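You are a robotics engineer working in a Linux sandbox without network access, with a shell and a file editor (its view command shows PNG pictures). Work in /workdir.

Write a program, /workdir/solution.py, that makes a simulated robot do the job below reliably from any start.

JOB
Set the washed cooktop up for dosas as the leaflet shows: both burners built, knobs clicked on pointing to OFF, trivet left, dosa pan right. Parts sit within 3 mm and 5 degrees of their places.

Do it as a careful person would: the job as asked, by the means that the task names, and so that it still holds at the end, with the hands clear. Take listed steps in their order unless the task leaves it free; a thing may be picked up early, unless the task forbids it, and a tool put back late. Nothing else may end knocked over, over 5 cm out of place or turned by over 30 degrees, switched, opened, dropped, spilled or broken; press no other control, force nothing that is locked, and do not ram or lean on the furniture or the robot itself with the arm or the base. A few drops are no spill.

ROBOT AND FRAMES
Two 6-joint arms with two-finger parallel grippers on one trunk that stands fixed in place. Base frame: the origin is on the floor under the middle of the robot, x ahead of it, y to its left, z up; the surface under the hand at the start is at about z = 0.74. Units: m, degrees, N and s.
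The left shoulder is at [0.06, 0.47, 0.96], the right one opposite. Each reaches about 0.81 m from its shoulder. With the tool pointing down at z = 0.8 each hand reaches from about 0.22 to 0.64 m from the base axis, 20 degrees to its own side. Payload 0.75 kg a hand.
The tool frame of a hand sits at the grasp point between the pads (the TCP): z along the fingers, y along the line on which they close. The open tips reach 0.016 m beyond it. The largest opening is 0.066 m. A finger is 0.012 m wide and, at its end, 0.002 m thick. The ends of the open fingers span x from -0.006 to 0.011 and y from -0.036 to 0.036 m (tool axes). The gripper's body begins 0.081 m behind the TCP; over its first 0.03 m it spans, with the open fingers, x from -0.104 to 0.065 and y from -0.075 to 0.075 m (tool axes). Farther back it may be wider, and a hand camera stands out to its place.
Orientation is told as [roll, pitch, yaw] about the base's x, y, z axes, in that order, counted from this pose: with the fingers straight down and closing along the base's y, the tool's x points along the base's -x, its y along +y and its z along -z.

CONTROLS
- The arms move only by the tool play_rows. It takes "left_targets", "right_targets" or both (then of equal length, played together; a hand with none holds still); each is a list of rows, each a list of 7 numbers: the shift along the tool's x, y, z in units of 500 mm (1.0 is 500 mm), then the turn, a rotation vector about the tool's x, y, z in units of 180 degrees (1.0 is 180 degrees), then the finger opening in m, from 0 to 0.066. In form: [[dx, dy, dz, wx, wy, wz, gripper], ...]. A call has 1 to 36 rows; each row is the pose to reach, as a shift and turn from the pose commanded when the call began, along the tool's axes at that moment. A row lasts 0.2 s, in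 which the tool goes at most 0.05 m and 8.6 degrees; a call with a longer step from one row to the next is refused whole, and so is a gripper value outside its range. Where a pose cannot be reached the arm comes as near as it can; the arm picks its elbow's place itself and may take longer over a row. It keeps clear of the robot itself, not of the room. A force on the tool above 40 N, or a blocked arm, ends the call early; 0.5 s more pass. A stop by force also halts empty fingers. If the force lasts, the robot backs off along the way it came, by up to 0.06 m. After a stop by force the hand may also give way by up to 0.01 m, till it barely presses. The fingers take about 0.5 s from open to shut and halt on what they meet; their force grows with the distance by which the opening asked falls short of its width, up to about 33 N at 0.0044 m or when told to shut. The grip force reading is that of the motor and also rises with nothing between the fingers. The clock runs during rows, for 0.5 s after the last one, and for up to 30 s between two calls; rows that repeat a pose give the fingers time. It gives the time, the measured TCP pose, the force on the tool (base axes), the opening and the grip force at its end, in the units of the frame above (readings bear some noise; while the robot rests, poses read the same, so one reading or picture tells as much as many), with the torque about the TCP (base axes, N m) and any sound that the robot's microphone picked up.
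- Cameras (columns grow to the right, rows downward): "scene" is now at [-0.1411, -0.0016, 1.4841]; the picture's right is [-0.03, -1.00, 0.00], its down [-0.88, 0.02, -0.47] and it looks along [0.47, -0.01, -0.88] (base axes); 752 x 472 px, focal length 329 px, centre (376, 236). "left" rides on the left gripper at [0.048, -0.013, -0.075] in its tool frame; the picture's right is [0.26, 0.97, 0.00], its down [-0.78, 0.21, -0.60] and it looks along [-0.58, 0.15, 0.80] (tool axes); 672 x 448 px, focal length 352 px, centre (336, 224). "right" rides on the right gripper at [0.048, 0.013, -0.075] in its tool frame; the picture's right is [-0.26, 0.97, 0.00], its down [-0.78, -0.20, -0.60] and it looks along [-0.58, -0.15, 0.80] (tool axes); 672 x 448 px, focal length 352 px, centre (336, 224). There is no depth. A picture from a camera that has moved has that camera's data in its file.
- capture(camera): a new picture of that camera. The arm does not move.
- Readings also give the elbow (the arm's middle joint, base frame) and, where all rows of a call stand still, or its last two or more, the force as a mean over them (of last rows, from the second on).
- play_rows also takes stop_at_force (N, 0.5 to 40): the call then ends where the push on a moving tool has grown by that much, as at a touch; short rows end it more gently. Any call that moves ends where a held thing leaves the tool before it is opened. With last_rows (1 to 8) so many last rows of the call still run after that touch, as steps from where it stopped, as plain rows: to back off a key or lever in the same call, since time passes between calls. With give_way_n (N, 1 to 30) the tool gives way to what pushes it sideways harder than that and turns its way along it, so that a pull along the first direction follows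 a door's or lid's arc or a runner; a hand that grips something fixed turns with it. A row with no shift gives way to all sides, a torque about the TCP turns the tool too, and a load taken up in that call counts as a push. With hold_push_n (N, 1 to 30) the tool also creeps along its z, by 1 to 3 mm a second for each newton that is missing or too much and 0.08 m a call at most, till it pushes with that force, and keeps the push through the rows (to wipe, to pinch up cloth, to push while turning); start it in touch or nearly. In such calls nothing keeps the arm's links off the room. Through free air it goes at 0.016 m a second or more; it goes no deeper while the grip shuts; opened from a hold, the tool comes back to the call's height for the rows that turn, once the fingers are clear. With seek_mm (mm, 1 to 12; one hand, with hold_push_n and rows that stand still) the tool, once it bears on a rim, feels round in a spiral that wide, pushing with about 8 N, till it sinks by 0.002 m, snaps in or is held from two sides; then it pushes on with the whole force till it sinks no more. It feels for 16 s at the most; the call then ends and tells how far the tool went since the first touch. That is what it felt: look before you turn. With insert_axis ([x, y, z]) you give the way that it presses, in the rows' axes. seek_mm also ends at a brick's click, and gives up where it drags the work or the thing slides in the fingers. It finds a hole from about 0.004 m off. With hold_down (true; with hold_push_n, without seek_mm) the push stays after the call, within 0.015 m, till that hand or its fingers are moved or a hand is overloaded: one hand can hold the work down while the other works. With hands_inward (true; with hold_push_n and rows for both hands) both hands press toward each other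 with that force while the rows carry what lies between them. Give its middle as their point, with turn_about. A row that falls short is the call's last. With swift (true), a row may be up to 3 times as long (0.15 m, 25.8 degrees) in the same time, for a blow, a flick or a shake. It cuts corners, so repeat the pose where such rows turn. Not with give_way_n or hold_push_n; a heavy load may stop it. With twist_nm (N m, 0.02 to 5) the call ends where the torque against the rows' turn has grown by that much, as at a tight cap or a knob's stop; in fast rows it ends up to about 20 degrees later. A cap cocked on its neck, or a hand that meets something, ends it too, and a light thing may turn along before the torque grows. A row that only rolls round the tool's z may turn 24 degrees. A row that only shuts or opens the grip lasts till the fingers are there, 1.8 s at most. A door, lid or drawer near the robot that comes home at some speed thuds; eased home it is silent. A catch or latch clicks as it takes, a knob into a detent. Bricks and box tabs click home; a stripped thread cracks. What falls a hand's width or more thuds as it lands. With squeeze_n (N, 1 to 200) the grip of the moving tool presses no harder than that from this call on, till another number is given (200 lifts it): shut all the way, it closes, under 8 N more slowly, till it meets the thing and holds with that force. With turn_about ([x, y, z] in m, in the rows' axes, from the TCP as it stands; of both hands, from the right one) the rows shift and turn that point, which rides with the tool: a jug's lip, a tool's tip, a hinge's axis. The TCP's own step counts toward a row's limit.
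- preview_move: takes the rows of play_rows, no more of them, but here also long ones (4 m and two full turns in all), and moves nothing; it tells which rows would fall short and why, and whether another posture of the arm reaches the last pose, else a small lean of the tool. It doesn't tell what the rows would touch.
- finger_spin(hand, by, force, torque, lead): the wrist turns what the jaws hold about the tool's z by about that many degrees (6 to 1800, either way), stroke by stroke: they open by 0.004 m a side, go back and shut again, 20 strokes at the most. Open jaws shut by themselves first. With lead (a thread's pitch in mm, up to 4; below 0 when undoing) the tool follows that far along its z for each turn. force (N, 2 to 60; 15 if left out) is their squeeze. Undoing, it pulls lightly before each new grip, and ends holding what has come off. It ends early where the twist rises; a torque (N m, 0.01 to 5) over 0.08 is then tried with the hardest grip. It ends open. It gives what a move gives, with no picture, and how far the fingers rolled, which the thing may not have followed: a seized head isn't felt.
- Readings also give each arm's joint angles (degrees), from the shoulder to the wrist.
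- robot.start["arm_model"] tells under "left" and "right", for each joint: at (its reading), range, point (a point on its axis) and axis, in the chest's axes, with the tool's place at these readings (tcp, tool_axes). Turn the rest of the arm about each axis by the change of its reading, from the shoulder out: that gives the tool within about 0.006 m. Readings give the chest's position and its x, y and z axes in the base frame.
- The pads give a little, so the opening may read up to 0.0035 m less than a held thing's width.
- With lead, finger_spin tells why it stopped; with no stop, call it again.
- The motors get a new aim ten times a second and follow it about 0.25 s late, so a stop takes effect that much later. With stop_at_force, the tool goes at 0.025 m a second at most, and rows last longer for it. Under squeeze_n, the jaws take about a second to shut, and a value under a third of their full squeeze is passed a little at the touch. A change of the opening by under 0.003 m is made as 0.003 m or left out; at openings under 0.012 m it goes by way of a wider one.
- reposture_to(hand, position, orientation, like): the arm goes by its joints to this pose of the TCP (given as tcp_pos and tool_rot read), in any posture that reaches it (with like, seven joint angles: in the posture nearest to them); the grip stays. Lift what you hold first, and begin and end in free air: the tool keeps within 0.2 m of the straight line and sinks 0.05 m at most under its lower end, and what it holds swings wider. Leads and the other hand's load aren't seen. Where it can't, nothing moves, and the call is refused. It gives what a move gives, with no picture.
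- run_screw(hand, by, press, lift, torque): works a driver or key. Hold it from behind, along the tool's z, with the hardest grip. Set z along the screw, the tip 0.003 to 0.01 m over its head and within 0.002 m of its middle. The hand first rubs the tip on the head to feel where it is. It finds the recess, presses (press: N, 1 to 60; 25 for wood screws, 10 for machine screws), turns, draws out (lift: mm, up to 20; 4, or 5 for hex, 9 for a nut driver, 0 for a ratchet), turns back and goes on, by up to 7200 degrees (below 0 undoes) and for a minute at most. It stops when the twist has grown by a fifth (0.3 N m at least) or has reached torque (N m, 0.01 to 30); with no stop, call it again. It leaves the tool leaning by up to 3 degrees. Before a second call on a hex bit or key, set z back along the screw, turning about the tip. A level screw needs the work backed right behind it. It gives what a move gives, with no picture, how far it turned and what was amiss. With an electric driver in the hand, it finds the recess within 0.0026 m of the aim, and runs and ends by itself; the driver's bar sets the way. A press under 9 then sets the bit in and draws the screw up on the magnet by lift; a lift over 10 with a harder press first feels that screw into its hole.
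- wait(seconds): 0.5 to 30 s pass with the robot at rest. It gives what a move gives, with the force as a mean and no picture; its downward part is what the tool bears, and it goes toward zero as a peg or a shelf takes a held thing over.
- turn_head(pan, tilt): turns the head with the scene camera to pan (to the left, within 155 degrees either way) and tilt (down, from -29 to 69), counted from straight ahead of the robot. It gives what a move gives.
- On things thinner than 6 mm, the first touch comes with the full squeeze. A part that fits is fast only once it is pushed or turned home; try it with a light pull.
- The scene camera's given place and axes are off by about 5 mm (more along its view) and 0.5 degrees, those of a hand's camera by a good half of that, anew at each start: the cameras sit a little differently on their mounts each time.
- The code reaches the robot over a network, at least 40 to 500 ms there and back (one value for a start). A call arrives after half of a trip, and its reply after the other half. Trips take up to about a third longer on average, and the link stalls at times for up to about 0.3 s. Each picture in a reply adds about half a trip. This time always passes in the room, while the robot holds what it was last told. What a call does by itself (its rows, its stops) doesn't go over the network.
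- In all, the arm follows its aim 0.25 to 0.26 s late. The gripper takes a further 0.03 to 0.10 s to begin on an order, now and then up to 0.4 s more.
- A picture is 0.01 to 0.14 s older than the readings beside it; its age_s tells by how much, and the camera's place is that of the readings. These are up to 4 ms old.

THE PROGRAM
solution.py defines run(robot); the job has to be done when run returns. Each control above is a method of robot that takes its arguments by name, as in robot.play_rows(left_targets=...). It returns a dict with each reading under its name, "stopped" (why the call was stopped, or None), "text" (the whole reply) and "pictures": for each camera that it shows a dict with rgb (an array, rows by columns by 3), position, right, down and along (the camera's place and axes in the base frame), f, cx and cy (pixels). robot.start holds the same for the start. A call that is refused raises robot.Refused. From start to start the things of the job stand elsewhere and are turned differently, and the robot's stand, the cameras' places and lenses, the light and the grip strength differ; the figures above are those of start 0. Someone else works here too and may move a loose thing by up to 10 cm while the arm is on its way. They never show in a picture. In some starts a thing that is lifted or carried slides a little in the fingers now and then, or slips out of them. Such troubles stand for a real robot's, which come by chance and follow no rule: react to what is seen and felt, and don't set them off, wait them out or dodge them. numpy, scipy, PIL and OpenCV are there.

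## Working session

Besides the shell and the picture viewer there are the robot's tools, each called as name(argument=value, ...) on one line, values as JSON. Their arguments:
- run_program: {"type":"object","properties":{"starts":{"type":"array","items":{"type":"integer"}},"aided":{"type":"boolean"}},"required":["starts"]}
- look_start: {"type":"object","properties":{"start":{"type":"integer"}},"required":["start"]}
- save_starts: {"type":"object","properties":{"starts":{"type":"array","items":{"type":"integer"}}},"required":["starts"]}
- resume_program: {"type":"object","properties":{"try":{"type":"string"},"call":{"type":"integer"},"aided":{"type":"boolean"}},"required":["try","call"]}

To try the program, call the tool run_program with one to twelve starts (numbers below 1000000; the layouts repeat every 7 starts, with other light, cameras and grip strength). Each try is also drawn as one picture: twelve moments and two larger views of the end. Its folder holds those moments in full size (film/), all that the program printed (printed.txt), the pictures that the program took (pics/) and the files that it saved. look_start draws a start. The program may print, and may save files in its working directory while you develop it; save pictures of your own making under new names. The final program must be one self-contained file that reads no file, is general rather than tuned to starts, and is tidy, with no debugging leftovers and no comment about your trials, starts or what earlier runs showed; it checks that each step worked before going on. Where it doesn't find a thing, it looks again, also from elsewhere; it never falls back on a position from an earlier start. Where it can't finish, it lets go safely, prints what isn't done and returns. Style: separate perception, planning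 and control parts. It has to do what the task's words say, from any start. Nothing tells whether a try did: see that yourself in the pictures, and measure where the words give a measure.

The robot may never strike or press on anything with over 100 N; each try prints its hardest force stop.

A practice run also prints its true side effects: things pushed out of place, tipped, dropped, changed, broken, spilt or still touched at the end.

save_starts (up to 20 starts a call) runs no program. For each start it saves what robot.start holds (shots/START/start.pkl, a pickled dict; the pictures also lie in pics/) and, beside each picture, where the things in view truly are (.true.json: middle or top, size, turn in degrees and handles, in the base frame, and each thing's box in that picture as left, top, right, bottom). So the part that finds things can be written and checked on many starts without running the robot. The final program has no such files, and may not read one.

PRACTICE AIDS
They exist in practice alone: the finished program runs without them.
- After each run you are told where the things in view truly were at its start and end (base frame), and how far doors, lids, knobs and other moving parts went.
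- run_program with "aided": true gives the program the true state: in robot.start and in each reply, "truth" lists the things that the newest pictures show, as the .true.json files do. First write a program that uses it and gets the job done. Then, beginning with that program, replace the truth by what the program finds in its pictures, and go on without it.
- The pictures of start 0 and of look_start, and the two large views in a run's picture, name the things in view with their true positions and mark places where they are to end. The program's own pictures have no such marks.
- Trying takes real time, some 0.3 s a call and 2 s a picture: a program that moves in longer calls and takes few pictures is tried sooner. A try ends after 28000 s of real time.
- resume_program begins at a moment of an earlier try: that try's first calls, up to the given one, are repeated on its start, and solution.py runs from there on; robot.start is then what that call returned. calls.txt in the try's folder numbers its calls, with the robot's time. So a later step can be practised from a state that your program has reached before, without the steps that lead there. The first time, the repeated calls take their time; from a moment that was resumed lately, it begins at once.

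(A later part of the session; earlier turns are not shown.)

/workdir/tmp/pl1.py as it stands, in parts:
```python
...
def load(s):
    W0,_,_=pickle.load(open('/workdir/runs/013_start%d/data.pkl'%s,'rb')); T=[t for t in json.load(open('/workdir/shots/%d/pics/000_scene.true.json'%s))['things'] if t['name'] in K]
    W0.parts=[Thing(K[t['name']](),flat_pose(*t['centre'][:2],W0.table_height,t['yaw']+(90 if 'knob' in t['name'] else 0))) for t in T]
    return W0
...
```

```bash
cd /workdir; cat dev/pa_looks.py; grep -n "class Tray" -A32 dev/p4_shapes.py; grep -n "class Cooktop" -A50 dev/p4_shapes.py
```

```text
from p9_arm import *  #dev

# ======================================================================================
# Control 2: looking.
# ======================================================================================


class Crew:
    """Both arms and the cameras, working on one picture of the world."""
    HEAD_TILT = 52
    # Poses over the cooktop for calibrating a hand: x, y toward its own side, z, tilt, spin.
    CALIBRATION = ((-0.13, 0.165, 0.10, 5, -100), (-0.13, 0.165, 0.10, 5, -15), (-0.15, 0.0, 0.12, 25, 0),
                   (-0.13, 0.165, 0.10, 5, 75), (-0.12, 0.02, 0.13, 32, 155), (-0.02, 0.135, 0.13, 35, 155))
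    SURVEY = ((0.3, 0), (0.3, -0.24), (0.3, 0.24), (0.32, -0.48), (0.32, 0.48), (0.63, 0.42), (0.63, -0.42),
              (0.25, 0.1), (0.25, -0.1), (0.55, 0.1), (0.55, -0.2), (0.45, -0.62), (0.45, 0.6))

    def __init__(self, robot, shapes):
        self.link = Link(robot)
        self.world = World(robot.start, shapes)
        self.arms = [Arm(self.link, hand) for hand in self.world.hands.values()]
        self.seated, self.clicked, self.last_seen = set(), set(), {}

    def arm_of(self, hand):
        return next(arm for arm in self.arms if arm.hand is hand)

    def rest_pose(self, arm):
        return pose((0.28, 0.52 * arm.hand.side, 1.08), tool_facing(0, 0, 0))

    def travel(self, arm, target, carried=None, without=(), pace=FAST):
        for other in self.arms:
            if other is not arm:
                self.park(other)
        self.take_route(arm, target, carried, without, pace)

    def take_route(self, arm, target, carried=None, without=(), pace=FAST):
        legs = route(arm.hand, Relief(self.world, without), arm.tool, target, carried)
        if legs is None:
            raise Setback("there is no clear way")
        arm.follow(legs, pace)

    def park(self, arm):
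        if norm(arm.tool[:3, 3] - self.rest_pose(arm)[:3, 3]) > 0.06:
            self.take_route(arm, self.rest_pose(arm))

    def snap(self, arm):
        return self.world.view(self.link.capture(arm.name), arm.hand, arm.gap)

    def glance(self):
        """A view from the head, with the cooktop taken in."""
        view = self.world.view(self.link.capture("scene"), self.world.head)
        self.world.observe(view, self.world.cooktop)
        return view

    def overview(self):
        for arm in self.arms:
            self.park(arm)
        return self.world.view(self.link.capture("scene"), self.world.head)

    def find_cooktop(self):
        for arm in self.arms:
            arm.reposture(self.rest_pose(arm))
        for tilt in (self.HEAD_TILT, self.HEAD_TILT - 8, self.HEAD_TILT + 8):
            self.link.call("turn_head", pan=0, tilt=tilt)
            view = self.world.view(self.link.capture("scene"), self.world.head)
            self.world.put(self.world.cooktop, flat_pose(0.61, -0.03, 0.835), spread((40, 40, 3), (0.05, 0.05, 3)))
            if self.world.observe(view, self.world.cooktop):
                return view
        raise Setback("the cooktop is not in sight")

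    def calibrate(self, arm):
        """Finds the camera's seat and the joints' offsets from several looks at the cooktop."""
        hand, pictures = arm.hand, []
        for x, y, z, tilt, spin in self.CALIBRATION:
            point = apply(self.world.cooktop.pose, (x, y * hand.side, z))
            tool = pose(point, tool_facing(heading_to(hand, point), tilt, spin * hand.side))
            if joint_margin(hand.joints_for(tool)) > 0:
                self.travel(arm, tool)
                pictures.append(self.link.capture(arm.name))
        if len(pictures) < 3 or not hand.find_mount(pictures, arm.gap):
            raise Setback("a hand camera can't be calibrated")
        world = self.world
        pictures.sort(key=lambda picture: -world.match(world.view(picture, hand, arm.gap), world.cooktop))
        fits = [world.observe(world.view(picture, hand, arm.gap), world.cooktop, 1.3) for picture in pictures]
        log("calibrated", arm.name, hand.errors[:8], self.world.cooktop.pose[:3, 3] / MM)  #dev
        if sum(fit is not None for fit in fits) < 3:
            raise Setback("an arm can't be calibrated")

    def get_bearings(self, arm):
        """A new view, with the cooktop and the burners' cups taken in."""
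        view = self.snap(arm)
        self.world.observe(view, self.world.cooktop)
        for part in self.seated:
            if type(part.shape) in (Cup, Crown) and self.world.share_in_sight(view, part) > 0.5:
                self.world.observe(view, part)
        return view

    def inspect(self, point, distance=0.32, elevation=80, heading=None):
        """A view of a point through the hand camera that gets there best."""
        relief = Relief(self.world)
        arms = sorted(self.arms, key=lambda arm: norm(arm.hand.linkage.shoulder - point))
        for arm, farther in product(arms, (0, 0.05, 0.1)):
            for tool in viewpoints(arm.hand, relief, point, distance + farther, elevation, heading)[:3]:
                if route(arm.hand, relief, arm.tool, tool) is not None:
                    arm.opening = OPEN
                    self.travel(arm, tool)
                    return self.get_bearings(arm)
        raise Setback("a place can't be looked at")

    def spot(self, view, part):
        """Finds a part where it is expected, or close by."""
        if self.world.observe(view, part):
            return True
        wider = slack(part.pose, (6, 2, 5), (1.5, 7, 1.5)) if part.holder else leeway(part.shape, (9, 9, 1), 1, 7)
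        self.world.loosen(part, wider)
        if self.world.observe(view, part, strictness=1.1):
            log("WIDER", part.shape.name, 0); log_truth(self, part, "wider")  #dev
            return True
        self.world.loosen(part, -wider)
        return False

    def verify(self, part):
        """Looks down on a part that has been let go. If it isn't there, it may have come to rest askew."""
        top = apply(part.pose, part.shape.height * UP)
        views = []
        for distance, elevation in ((0.14 + part.shape.radius, 90), (0.3, 70)):
            views.append(self.inspect(top, distance, elevation))
            if self.world.observe(views[-1], part):
                return views[-1]
        self.world.loosen(part, leeway(part.shape, (10, 10, 0), 1, 10) + part.shape.askew)
        if not all([self.world.observe(view, part) for view in views]):
            self.miss(part, fallen=True)
            raise Setback(f"the {part.shape.name} is not where it was put")
        return views[0]

    def review(self, view):
        """Follows the loose parts that lie in plain sight; those that aren't there count as missing."""
        for part in self.world.parts:
            if part.pose is not None and part.holder is None and part not in self.seated:
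                if self.world.share_in_sight(view, part) > 0.7 and not self.spot(view, part):
                    self.miss(part)

    def miss(self, part, fallen=False):
        log("MISSING", part.shape.name, part.pose[:3, 3] / MM)  #dev
        self.last_seen[part], part.pose, part.holder = part.pose[:3, 3], None, None
        part.fallen |= fallen

    def survey(self, parts):
        """Looks for those of the parts that are missing: where they were last seen, from the head, and then
        all over the table."""
        world = self.world

        def missing():
            return [part for part in parts if part.pose is None]

        for part, heading in product(missing(), (None, 90, -90)):
            if part.pose is None and part in self.last_seen:
                point = np.r_[self.last_seen[part][:2], floors(world, self.last_seen[part][None])]
                with suppress(Setback):
                    discover(world, self.inspect(point, elevation=65 if heading else 80, heading=heading), point)
        if missing():
            discover(world, self.overview())
        for x, y in self.SURVEY:
            if missing():
                with suppress(Setback):
                    view = self.inspect(np.array([x, y, world.table_height]))
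                    self.review(view)
                    discover(world, view)
        for part in missing():
            part.fallen = True
148:class Tray(Part):
149-    """Its shiny steps would match a leaning outline anywhere, so it is always taken to lie flat."""
150-    name, roughness, least_support, askew = "drip tray", 0.8 * MM, 0.3, spread((0, 0, 5), 0)
151-    HOLE, LIP_TOP = 0.048, 0.0015
152-    RIM, LIP = circle(0.0878, 0.0105, 0, step=1.5 * MM), circle(0.049, 0.0015, 0, step=1.5 * MM)
153-    hulls = hoop((46.5, 0), (46.5, 4), (89.5, 9), (86, 14))
154-
155-    def outline(self, eye):
156-        edges = Outline.join([silhouette(self.RIM, 0.0017, 0.0017, eye, 1),
157-                              silhouette(self.LIP, 0.0024, 0.0024, eye, -1)])
158-        return Outline.join([edges, tinted(edges, 0, 0.5)])
159-
160-
161-class Support(Part):
162-    name, period = "pan support", 90
163-    CLEARANCE = 2 * MM  # round a tray
164-    RING = circle(0.096, 0.0026, 1, step=2 * MM)
165-    PRONG = np.array([(44, 27.5), (66, 22.5), (84, 11.7), (89, 8), (98, 8), (98, 27.5), (96, 30.8), (45.7, 30.8)]) * MM
166-    PRONG_FRAMES = [pose(rotation=rot_z(angle) @ rot_x(90)) for angle in (0, 90, 180, 270)]
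167-    hulls = hoop((90.4, 0), (90.4, 7), (102, 7), (102, 0)) + [
168-        apply(frame, [(r * MM, z * MM, side * MM) for r, z in ((44, 27), (44, 30.8), (98, 30.8), (98, 7), (89, 7))
169-                      for side in (-1, 1)]) for frame in PRONG_FRAMES]
170-
171-    def outline(self, eye):
172-        lines = [silhouette(self.RING, 0.0056, 0.0038, eye, side) for side in (-1, 1)]
173-        for frame in self.PRONG_FRAMES:
174-            edges = Outline.join(prism(self.PRONG, -1.1 * MM, 1.1 * MM, apply(inverse(frame), eye), 1)).moved(frame)
175-            lines.append(edges[edges.points[:, 2] > 0.0125])
176-        return Outline.join(lines)
177-
178-
179-class Trivet(Part):
180-    """Its crossed prongs lie toward +y."""
34:class Cooktop:
35-    """Its origin lies on the top, halfway between the burners; x points to the back."""
36-    name, period, height, roughness, least_support = "cooktop", 360, 0.0, 0.0, 0.5
37-    ABOVE_TABLE = 0.0937
38-    BURNER_Y, DIAL_X, WELL_RADIUS = 0.135, -0.1657, 0.0834
39-    FRONT, BACK, HALF_WIDTH = -0.2047, 0.1258, 0.2698
40-    SOCKET_TOP, DIAL_TOP = -0.0428, 0.0019
41-    LABELS = ((0.037, 0.0), (0.0, 0.0459), (-0.012, -0.0449))
42-    hulls = [block((FRONT, BACK), (-HALF_WIDTH, HALF_WIDTH), (0,))]
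43-    SURROUNDINGS = (block((0.18, 0.4), (-0.24, 0.24), (0.06,)), block((0.21, 0.4), (-0.24, 0.24), (0.32,)),
44-                    block((0.39, 0.6), (-1.2, 1.2), (0.6,)), block((0.073, 0.085), (0.27, 0.292), (-0.037,)))
45-
46-    def __init__(self):
47-        lines = [rectangle(self.FRONT, self.BACK, -self.HALF_WIDTH, self.HALF_WIDTH, 0, 0, weight=0.25, step=3 * MM)]
48-        sockets = []
49-        for y in (-self.BURNER_Y, self.BURNER_Y):
50-            lines.append(circle(self.WELL_RADIUS, 0, 1, centre=(0, y), step=2 * MM))
51-            lines.append(circle(0.0265, self.DIAL_TOP, -1, centre=(self.DIAL_X, y), weight=0.5))
52-            for label_x, label_y in np.add(self.LABELS, (self.DIAL_X, y)):
53-                lines.append(rectangle(label_x - 0.0054, label_x + 0.0054, label_y - 0.0139, label_y + 0.0139,
54-                                       0.0002, 1))
55-            sockets += [circle(radius, self.SOCKET_TOP, sign, centre=(0, y), weight=0.5)
56-                        for radius, sign in ((0.024, -1), (0.0184, 1))]
57-        self.top, self.sockets = Outline.join(lines), Outline.join(sockets)
58-
59-    def outline(self, eye):
60-        points = self.sockets.points
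61-        crossing = points + (eye - points) * -points[:, 2:] / (eye[2] - points[:, 2:])
62-        off_burner = np.hypot(crossing[:, 0], crossing[:, 1] - np.sign(points[:, 1]) * self.BURNER_Y)
63-        lines = [self.top, self.sockets[off_burner < self.WELL_RADIUS - 3 * MM]]
64-        for y in (-self.BURNER_Y, self.BURNER_Y):
65-            lines += flanks((0.0027, 0.003), (0.0027, 0.011), eye, -1, YELLOW, centre=(self.DIAL_X, y))
66-        return Outline.join(lines)
67-
68-
69-class Part:
70-    """A loose part. A search tries it at `scan_turns`; `least_support` of its outline has to show.
71-    Once it has been found, another turn of it has to fit better by `least_lead` to be believed.
72-    `askew` is the spread of its pose where it has fallen onto others."""
73-    period, roughness, scan_turns, least_support, least_lead = 0, 0.0, (0,), 0.45, 0.025
74-    askew = spread((0, 0, 5), (5, 5, 0))
75-
76-    @property
77-    def guises(self):
78-        """The ways in which it can come to rest, upright first."""
79-        return [self]
80-
81-    @cached_property
82-    def height(self):
83-        return max(hull[:, 2].max() for hull in self.hulls)
84-
```

```bash
cd /workdir; for r in 089_start73:100:125 073_start45:86:104 094_start100:84:104; do IFS=: read R a b <<< "$r"; echo $R; grep -v "settle\|sighting\|short" runs/$R/log.txt | awk -F'[][ ]' -v a=$a -v b=$b '($2>=a && $2<=b)' | grep -v "fit left cook\|fit left burner" | cut -c1-200; done; python3 - <<'E'
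import pickle,numpy as np
for R,a,b in (('089_start73',104,116),('073_start45',90,100)):
    L=pickle.load(open('/workdir/runs/%s/log.pkl'%R,'rb'))
    for i in range(a,b):
        n,k,r=L[i-1]
        t=[t for t in r.get('truth',[]) if 'tray' in t['name'] and t['centre'][1]>-.05]
        print(R,i,n,r['left_tcp_pos'],r['left_tool_rot'],r['left_finger_gap'],[(x['centre'],x['tilt'],x['foot_top_z']) for x in t] if n=='capture' else len(k.get('left_targets',[])))
E
```

```text
089_start73
[100 287s]   fit left drip tray  OK sup 0.627 len 238 sur 1.04 [ 0.37 -0.07 -0.1  -0.09  0.11  0.  ] sd [0.12 0.15 0.19 0.15 0.15 0.18]
[101 289s] TRUTH before Tray [280. 222. 747.] z [740. 754.] yaw -91 tilt 0 | est-true [-1.92  0.97  0.43] dyaw 0 lean 0.306
[102 292s] at grip [-1.72 -0.16 -0.02  0.01 -0.09  0.2 ] dz 0.172
[104 297s] rock from [-1.55  0.52  0.48 -0.28 -0.11  0.39] 41.7
[105 302s] rocked [-1.66  0.2   0.02 -0.44 -0.27  0.33] 41.9
[106 304s] gap 41.7 30.6
[106 304s] aside [ 5.21 29.54 12.  ]
[108 307s]   fit left drip tray held OK sup 0.704 len 159 sur 2.65 [ 1.65 -5.63  1.51  4.38  1.54  4.42] sd [0.2  0.17 0.46 0.16 0.37 1.2 ]
[108 307s] gap 41.7 in hand [ 1.62 -5.63  1.51  4.41  1.52  4.42] [2.1, -2.4, -1.9]
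[108 307s] INHAND lifted true [ -3.42 -63.68 -16.55] est [ -3.71 -63.53 -16.18]
[108 307s] TRUTH lifted Tray [285. 242. 795.] z [776. 814.] yaw -85 tilt 6 | est-true [-1.55  0.75  0.17] dyaw 0 lean 6.38
[110 314s]   fit left drip tray held BAD sup 0.289 len 120 sur 1.99 [-0.27  0.97  0.97 -3.47 -1.08 -1.  ] sd [0.45 0.3  0.73 0.37 0.54 1.28]
[110 314s]   fit left drip tray held OK sup 0.4 len 112 sur 2.12 [-0.87 10.47  1.38 -8.19 -2.59 -2.95] sd [0.7  0.54 1.59 0.33 1.24 1.98]
[110 314s] WIDER drip tray 0
[110 314s] INHAND wider true [  4.35 -54.44  22.06] est [  7.41 -60.94 -17.65]
[110 314s] TRUTH wider Tray [586.  78. 878.] z [800. 957.] yaw -52 tilt 55 | est-true [-30.71   3.18  28.62] dyaw 0 lean 33.7
[110 314s] gap 22.5 in hand [ 0.11  4.55  3.67 -3.67 -1.28  1.49] [-3.4, -0.7, 3.5]
[112 318s]   fit left drip tray held BAD sup 0.279 len 114 sur 0.598 [ 0.16  0.1   0.09  0.16  0.03 -0.01] sd [0.54 0.6  1.34 0.37 1.08 2.  ]
[112 318s]   fit left drip tray held OK sup 0.404 len 112 sur 0.882 [-0.49 -1.63  3.92  0.62  0.01  0.27] sd [0.67 0.54 1.46 0.32 1.24 2.5 ]
[112 318s] WIDER drip tray 0
[112 318s] INHAND wider true [  5.79 -55.54  16.  ] est [  6.22 -60.73 -21.77]
[112 318s] TRUTH wider Tray [592.  79. 877.] z [791. 964.] yaw -50 tilt 52 | est-true [-24.92  -2.22  30.68] dyaw 0 lean 26.5
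[112 318s] SETBACK in put the grip doesn't hold 23.4
[113 319s] SETBACK the grip doesn't hold
[114 322s] MISSING drip tray [585.22  87.22 873.63]
[118 333s]   fit left drip tray  OK sup 0.481 len 554 sur 1.16 [ 2.88  0.12 -5.41  0.14  0.06 -0.  ] sd [0.09 0.12 0.41 0.34 0.33 0.09]
[118 333s] found Tray [600.79  94.05 821.58] 0.00339 1.08 1.98 True
[120 338s]   fit left drip tray  OK sup 0.355 len 634 sur 2.21 [ 0.21  0.23 -0.89  0.2  -0.44  0.  ] sd [0.11 0.12 0.15 0.28 0.24 0.09]
[120 338s] MISFIT left drip tray [18.23  7.25 -2.07] lean 1.55 yaw 0
[120 338s] TRUTH left Tray [598.  91. 833.] z [815. 850.] yaw -47 tilt 5 | est-true [ 2.8   2.97 -5.23] dyaw 0 lean 1.54
[120 338s] ===== left drip tray left adjust reseat tilt 34.1 34.1 w 43 cost 4 goal [  0.  135.  -10.9] 0
[125 353s] at grip [-0.26  0.12 -0.63 -0.08 -0.07  0.18] dz 0.68
073_start45
[86 246s]   fit left drip tray  OK sup 0.531 len 234 sur 0.957 [ 0.16 -0.49  0.17 -0.03  0.05  0.02] sd [0.16 0.15 0.26 0.16 0.19 0.18]
[86 246s] TRUTH before Tray [280. 222. 747.] z [740. 754.] yaw -91 tilt 0 | est-true [-0.53  0.14  1.17] dyaw 0 lean 0.0965
[87 250s] at grip [-0.24 -0.89  0.17  0.14 -0.21 -0.07] dz -0.147
[89 254s] rock from [ 0.49 -1.56  0.31  0.13  0.09  0.14] 40.3
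[90 260s] rocked [-0.02 -0.77 -1.04  0.37 -0.12 -0.16] 42
[91 261s] gap 41.8 32.3
[91 261s] aside [ 4.34 24.62 12.  ]
[93 265s]   fit left drip tray held OK sup 0.537 len 138 sur 2.42 [ 0.55 -0.53  0.21  5.61  2.54  0.87] sd [0.47 0.26 0.69 0.24 0.54 1.23]
[93 265s] gap 41.8 in hand [ 0.52 -0.54  0.18  5.61  2.54  0.87] [2.0, -1.5, -1.5]
[93 265s] INHAND lifted true [  2.08 -62.56 -14.66] est [  1.22 -63.44 -14.75]
[93 265s] TRUTH lifted Tray [282. 242. 794.] z [773. 815.] yaw -91 tilt 6 | est-true [-0.86 -1.03  0.98] dyaw 0 lean 6.5
[95 271s]   fit left drip tray held OK sup 0.314 len 106 sur 0.745 [-0.27  0.67 -0.38 -0.9  -0.58 -0.37] sd [0.64 0.35 0.85 0.46 0.63 1.31]
[95 271s] gap 20 in hand [ 0.23  0.15 -0.1   4.71  1.97  0.48] [-2.5, -4.8, 6.8]
[97 274s]   fit left drip tray held BAD sup 0.237 len 112 sur 0.432 [-0.07  0.14  0.13 -0.16 -0.06 -0.08] sd [0.65 0.38 0.84 0.4  0.66 1.33]
[97 274s]   fit left drip tray held OK sup 0.373 len 112 sur 1.6 [ 0.51  2.88  2.79 -5.02 -2.95 -1.66] sd [0.91 0.43 1.3  0.47 1.11 2.  ]
[97 274s] WIDER drip tray 0
[97 274s] INHAND wider true [ 12.22 -54.17  19.67] est [  4.81 -60.83 -16.82]
[97 274s] TRUTH wider Tray [589.  81. 873.] z [776. 971.] yaw -61 tilt 50 | est-true [-21.83  -5.35  31.93] dyaw 0 lean 32.7
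[97 274s] SETBACK in put the grip doesn't hold 24.4
[98 275s] SETBACK the grip doesn't hold
[99 278s] MISSING drip tray [581.06  82.32 885.82]
[103 288s]   fit left drip tray  OK sup 0.443 len 546 sur 1.82 [-1.7  -0.05 -4.85  0.88  7.74  0.  ] sd [0.11 0.09 0.42 0.39 0.29 0.09]
[103 288s] found Tray [589.43  91.08 823.76] 0.134 7.12 1.59 True
094_start100
[85 266s] rock from [-0.19  1.16  0.07 -0.13  0.21  0.11] 41.3
[86 272s] rocked [-0.66  0.62 -0.97 -0.58  0.06 -0.51] 43.2
[87 274s] gap 43 32.2
[87 274s] aside [ 0.  0. 12.]
[89 277s]   fit left drip tray held OK sup 0.576 len 196 sur 1.74 [ 0.35 -0.78 -0.45  1.07 -1.87  0.23] sd [0.2  0.11 0.36 0.31 0.18 1.19]
[89 277s] gap 43.2 in hand [ 0.35 -0.73 -0.45  1.07 -1.87  0.23] [0.3, -1.3, -1.9]
[89 277s] INHAND lifted true [  3.1   64.48 -15.17] est [  2.83  64.56 -14.46]
[89 277s] TRUTH lifted Tray [326. 253. 793.] z [775. 811.] yaw -89 tilt 6 | est-true [ 0.77 -2.4   1.17] dyaw 0 lean 6.69
[90 281s] STOP play_rows stopped in row 9 (left hand): the held thing left the tool; the commanded pose is now the measured one
[91 282s] SETBACK in put stopped in row 9 (left hand): the held thing left the tool; the commanded pose is now the measured one 0
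[92 283s] SETBACK stopped in row 9 (left hand): the held thing left the tool; the commanded pose is now the measured one
[92 283s] MISSING drip tray [327.45 253.39 861.06]
[96 294s]   fit left drip tray  OK sup 0.49 len 547 sur 1.12 [ 0.54  0.   -0.66 -0.27  0.35  0.  ] sd [0.1  0.1  0.28 0.35 0.35 0.13]
[96 294s] found Tray [340.27 274.55 742.2 ] 0.000476 0.394 1.64 False
[96 294s] ===== left drip tray left  deliver tilt 0 36.1 w 43 cost 4.85 goal [  0.  135.  -10.9] 140
[98 302s]   fit left drip tray  OK sup 0.476 len 559 sur 1.06 [-0.13 -0.02  0.42  0.03 -0.32 -0.01] sd [0.09 0.07 0.17 0.16 0.14 0.18]
[100 306s]   fit left drip tray  OK sup 0.551 len 399 sur 1.63 [ 0.16 -0.33 -0.76  0.06 -0.03 -0.01] sd [0.08 0.05 0.11 0.1  0.11 0.18]
[101 309s] TRUTH before Tray [339. 276. 747.] z [740. 755.] yaw -95 tilt 0 | est-true [ 0.92 -1.44  2.12] dyaw 0 lean 0.204
[102 312s] at grip [-0.39 -0.09 -0.03  0.03  0.04 -0.02] dz 0.0337
[104 318s] rock from [ 0.41 -0.65 -0.13  0.13  0.05 -0.12] 40.4
089_start73 104 play_rows [0.3463, 0.2375, 0.7554] [1.6, -4.5, -78.2] 0.0417 6
089_start73 105 play_rows [0.3389, 0.2302, 0.7648] [24.7, -2.5, -79.8] 0.0419 26
089_start73 106 play_rows [0.3389, 0.2302, 0.7647] [24.5, -2.5, -79.8] 0.0417 4
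089_start73 107 play_rows [0.3473, 0.2582, 0.8067] [25.1, -2.6, -79.9] 0.0417 14Traceback (most recent call last):
  File "<stdin>", line 7, in <module>
KeyError: 'left_tcp_pos'
```

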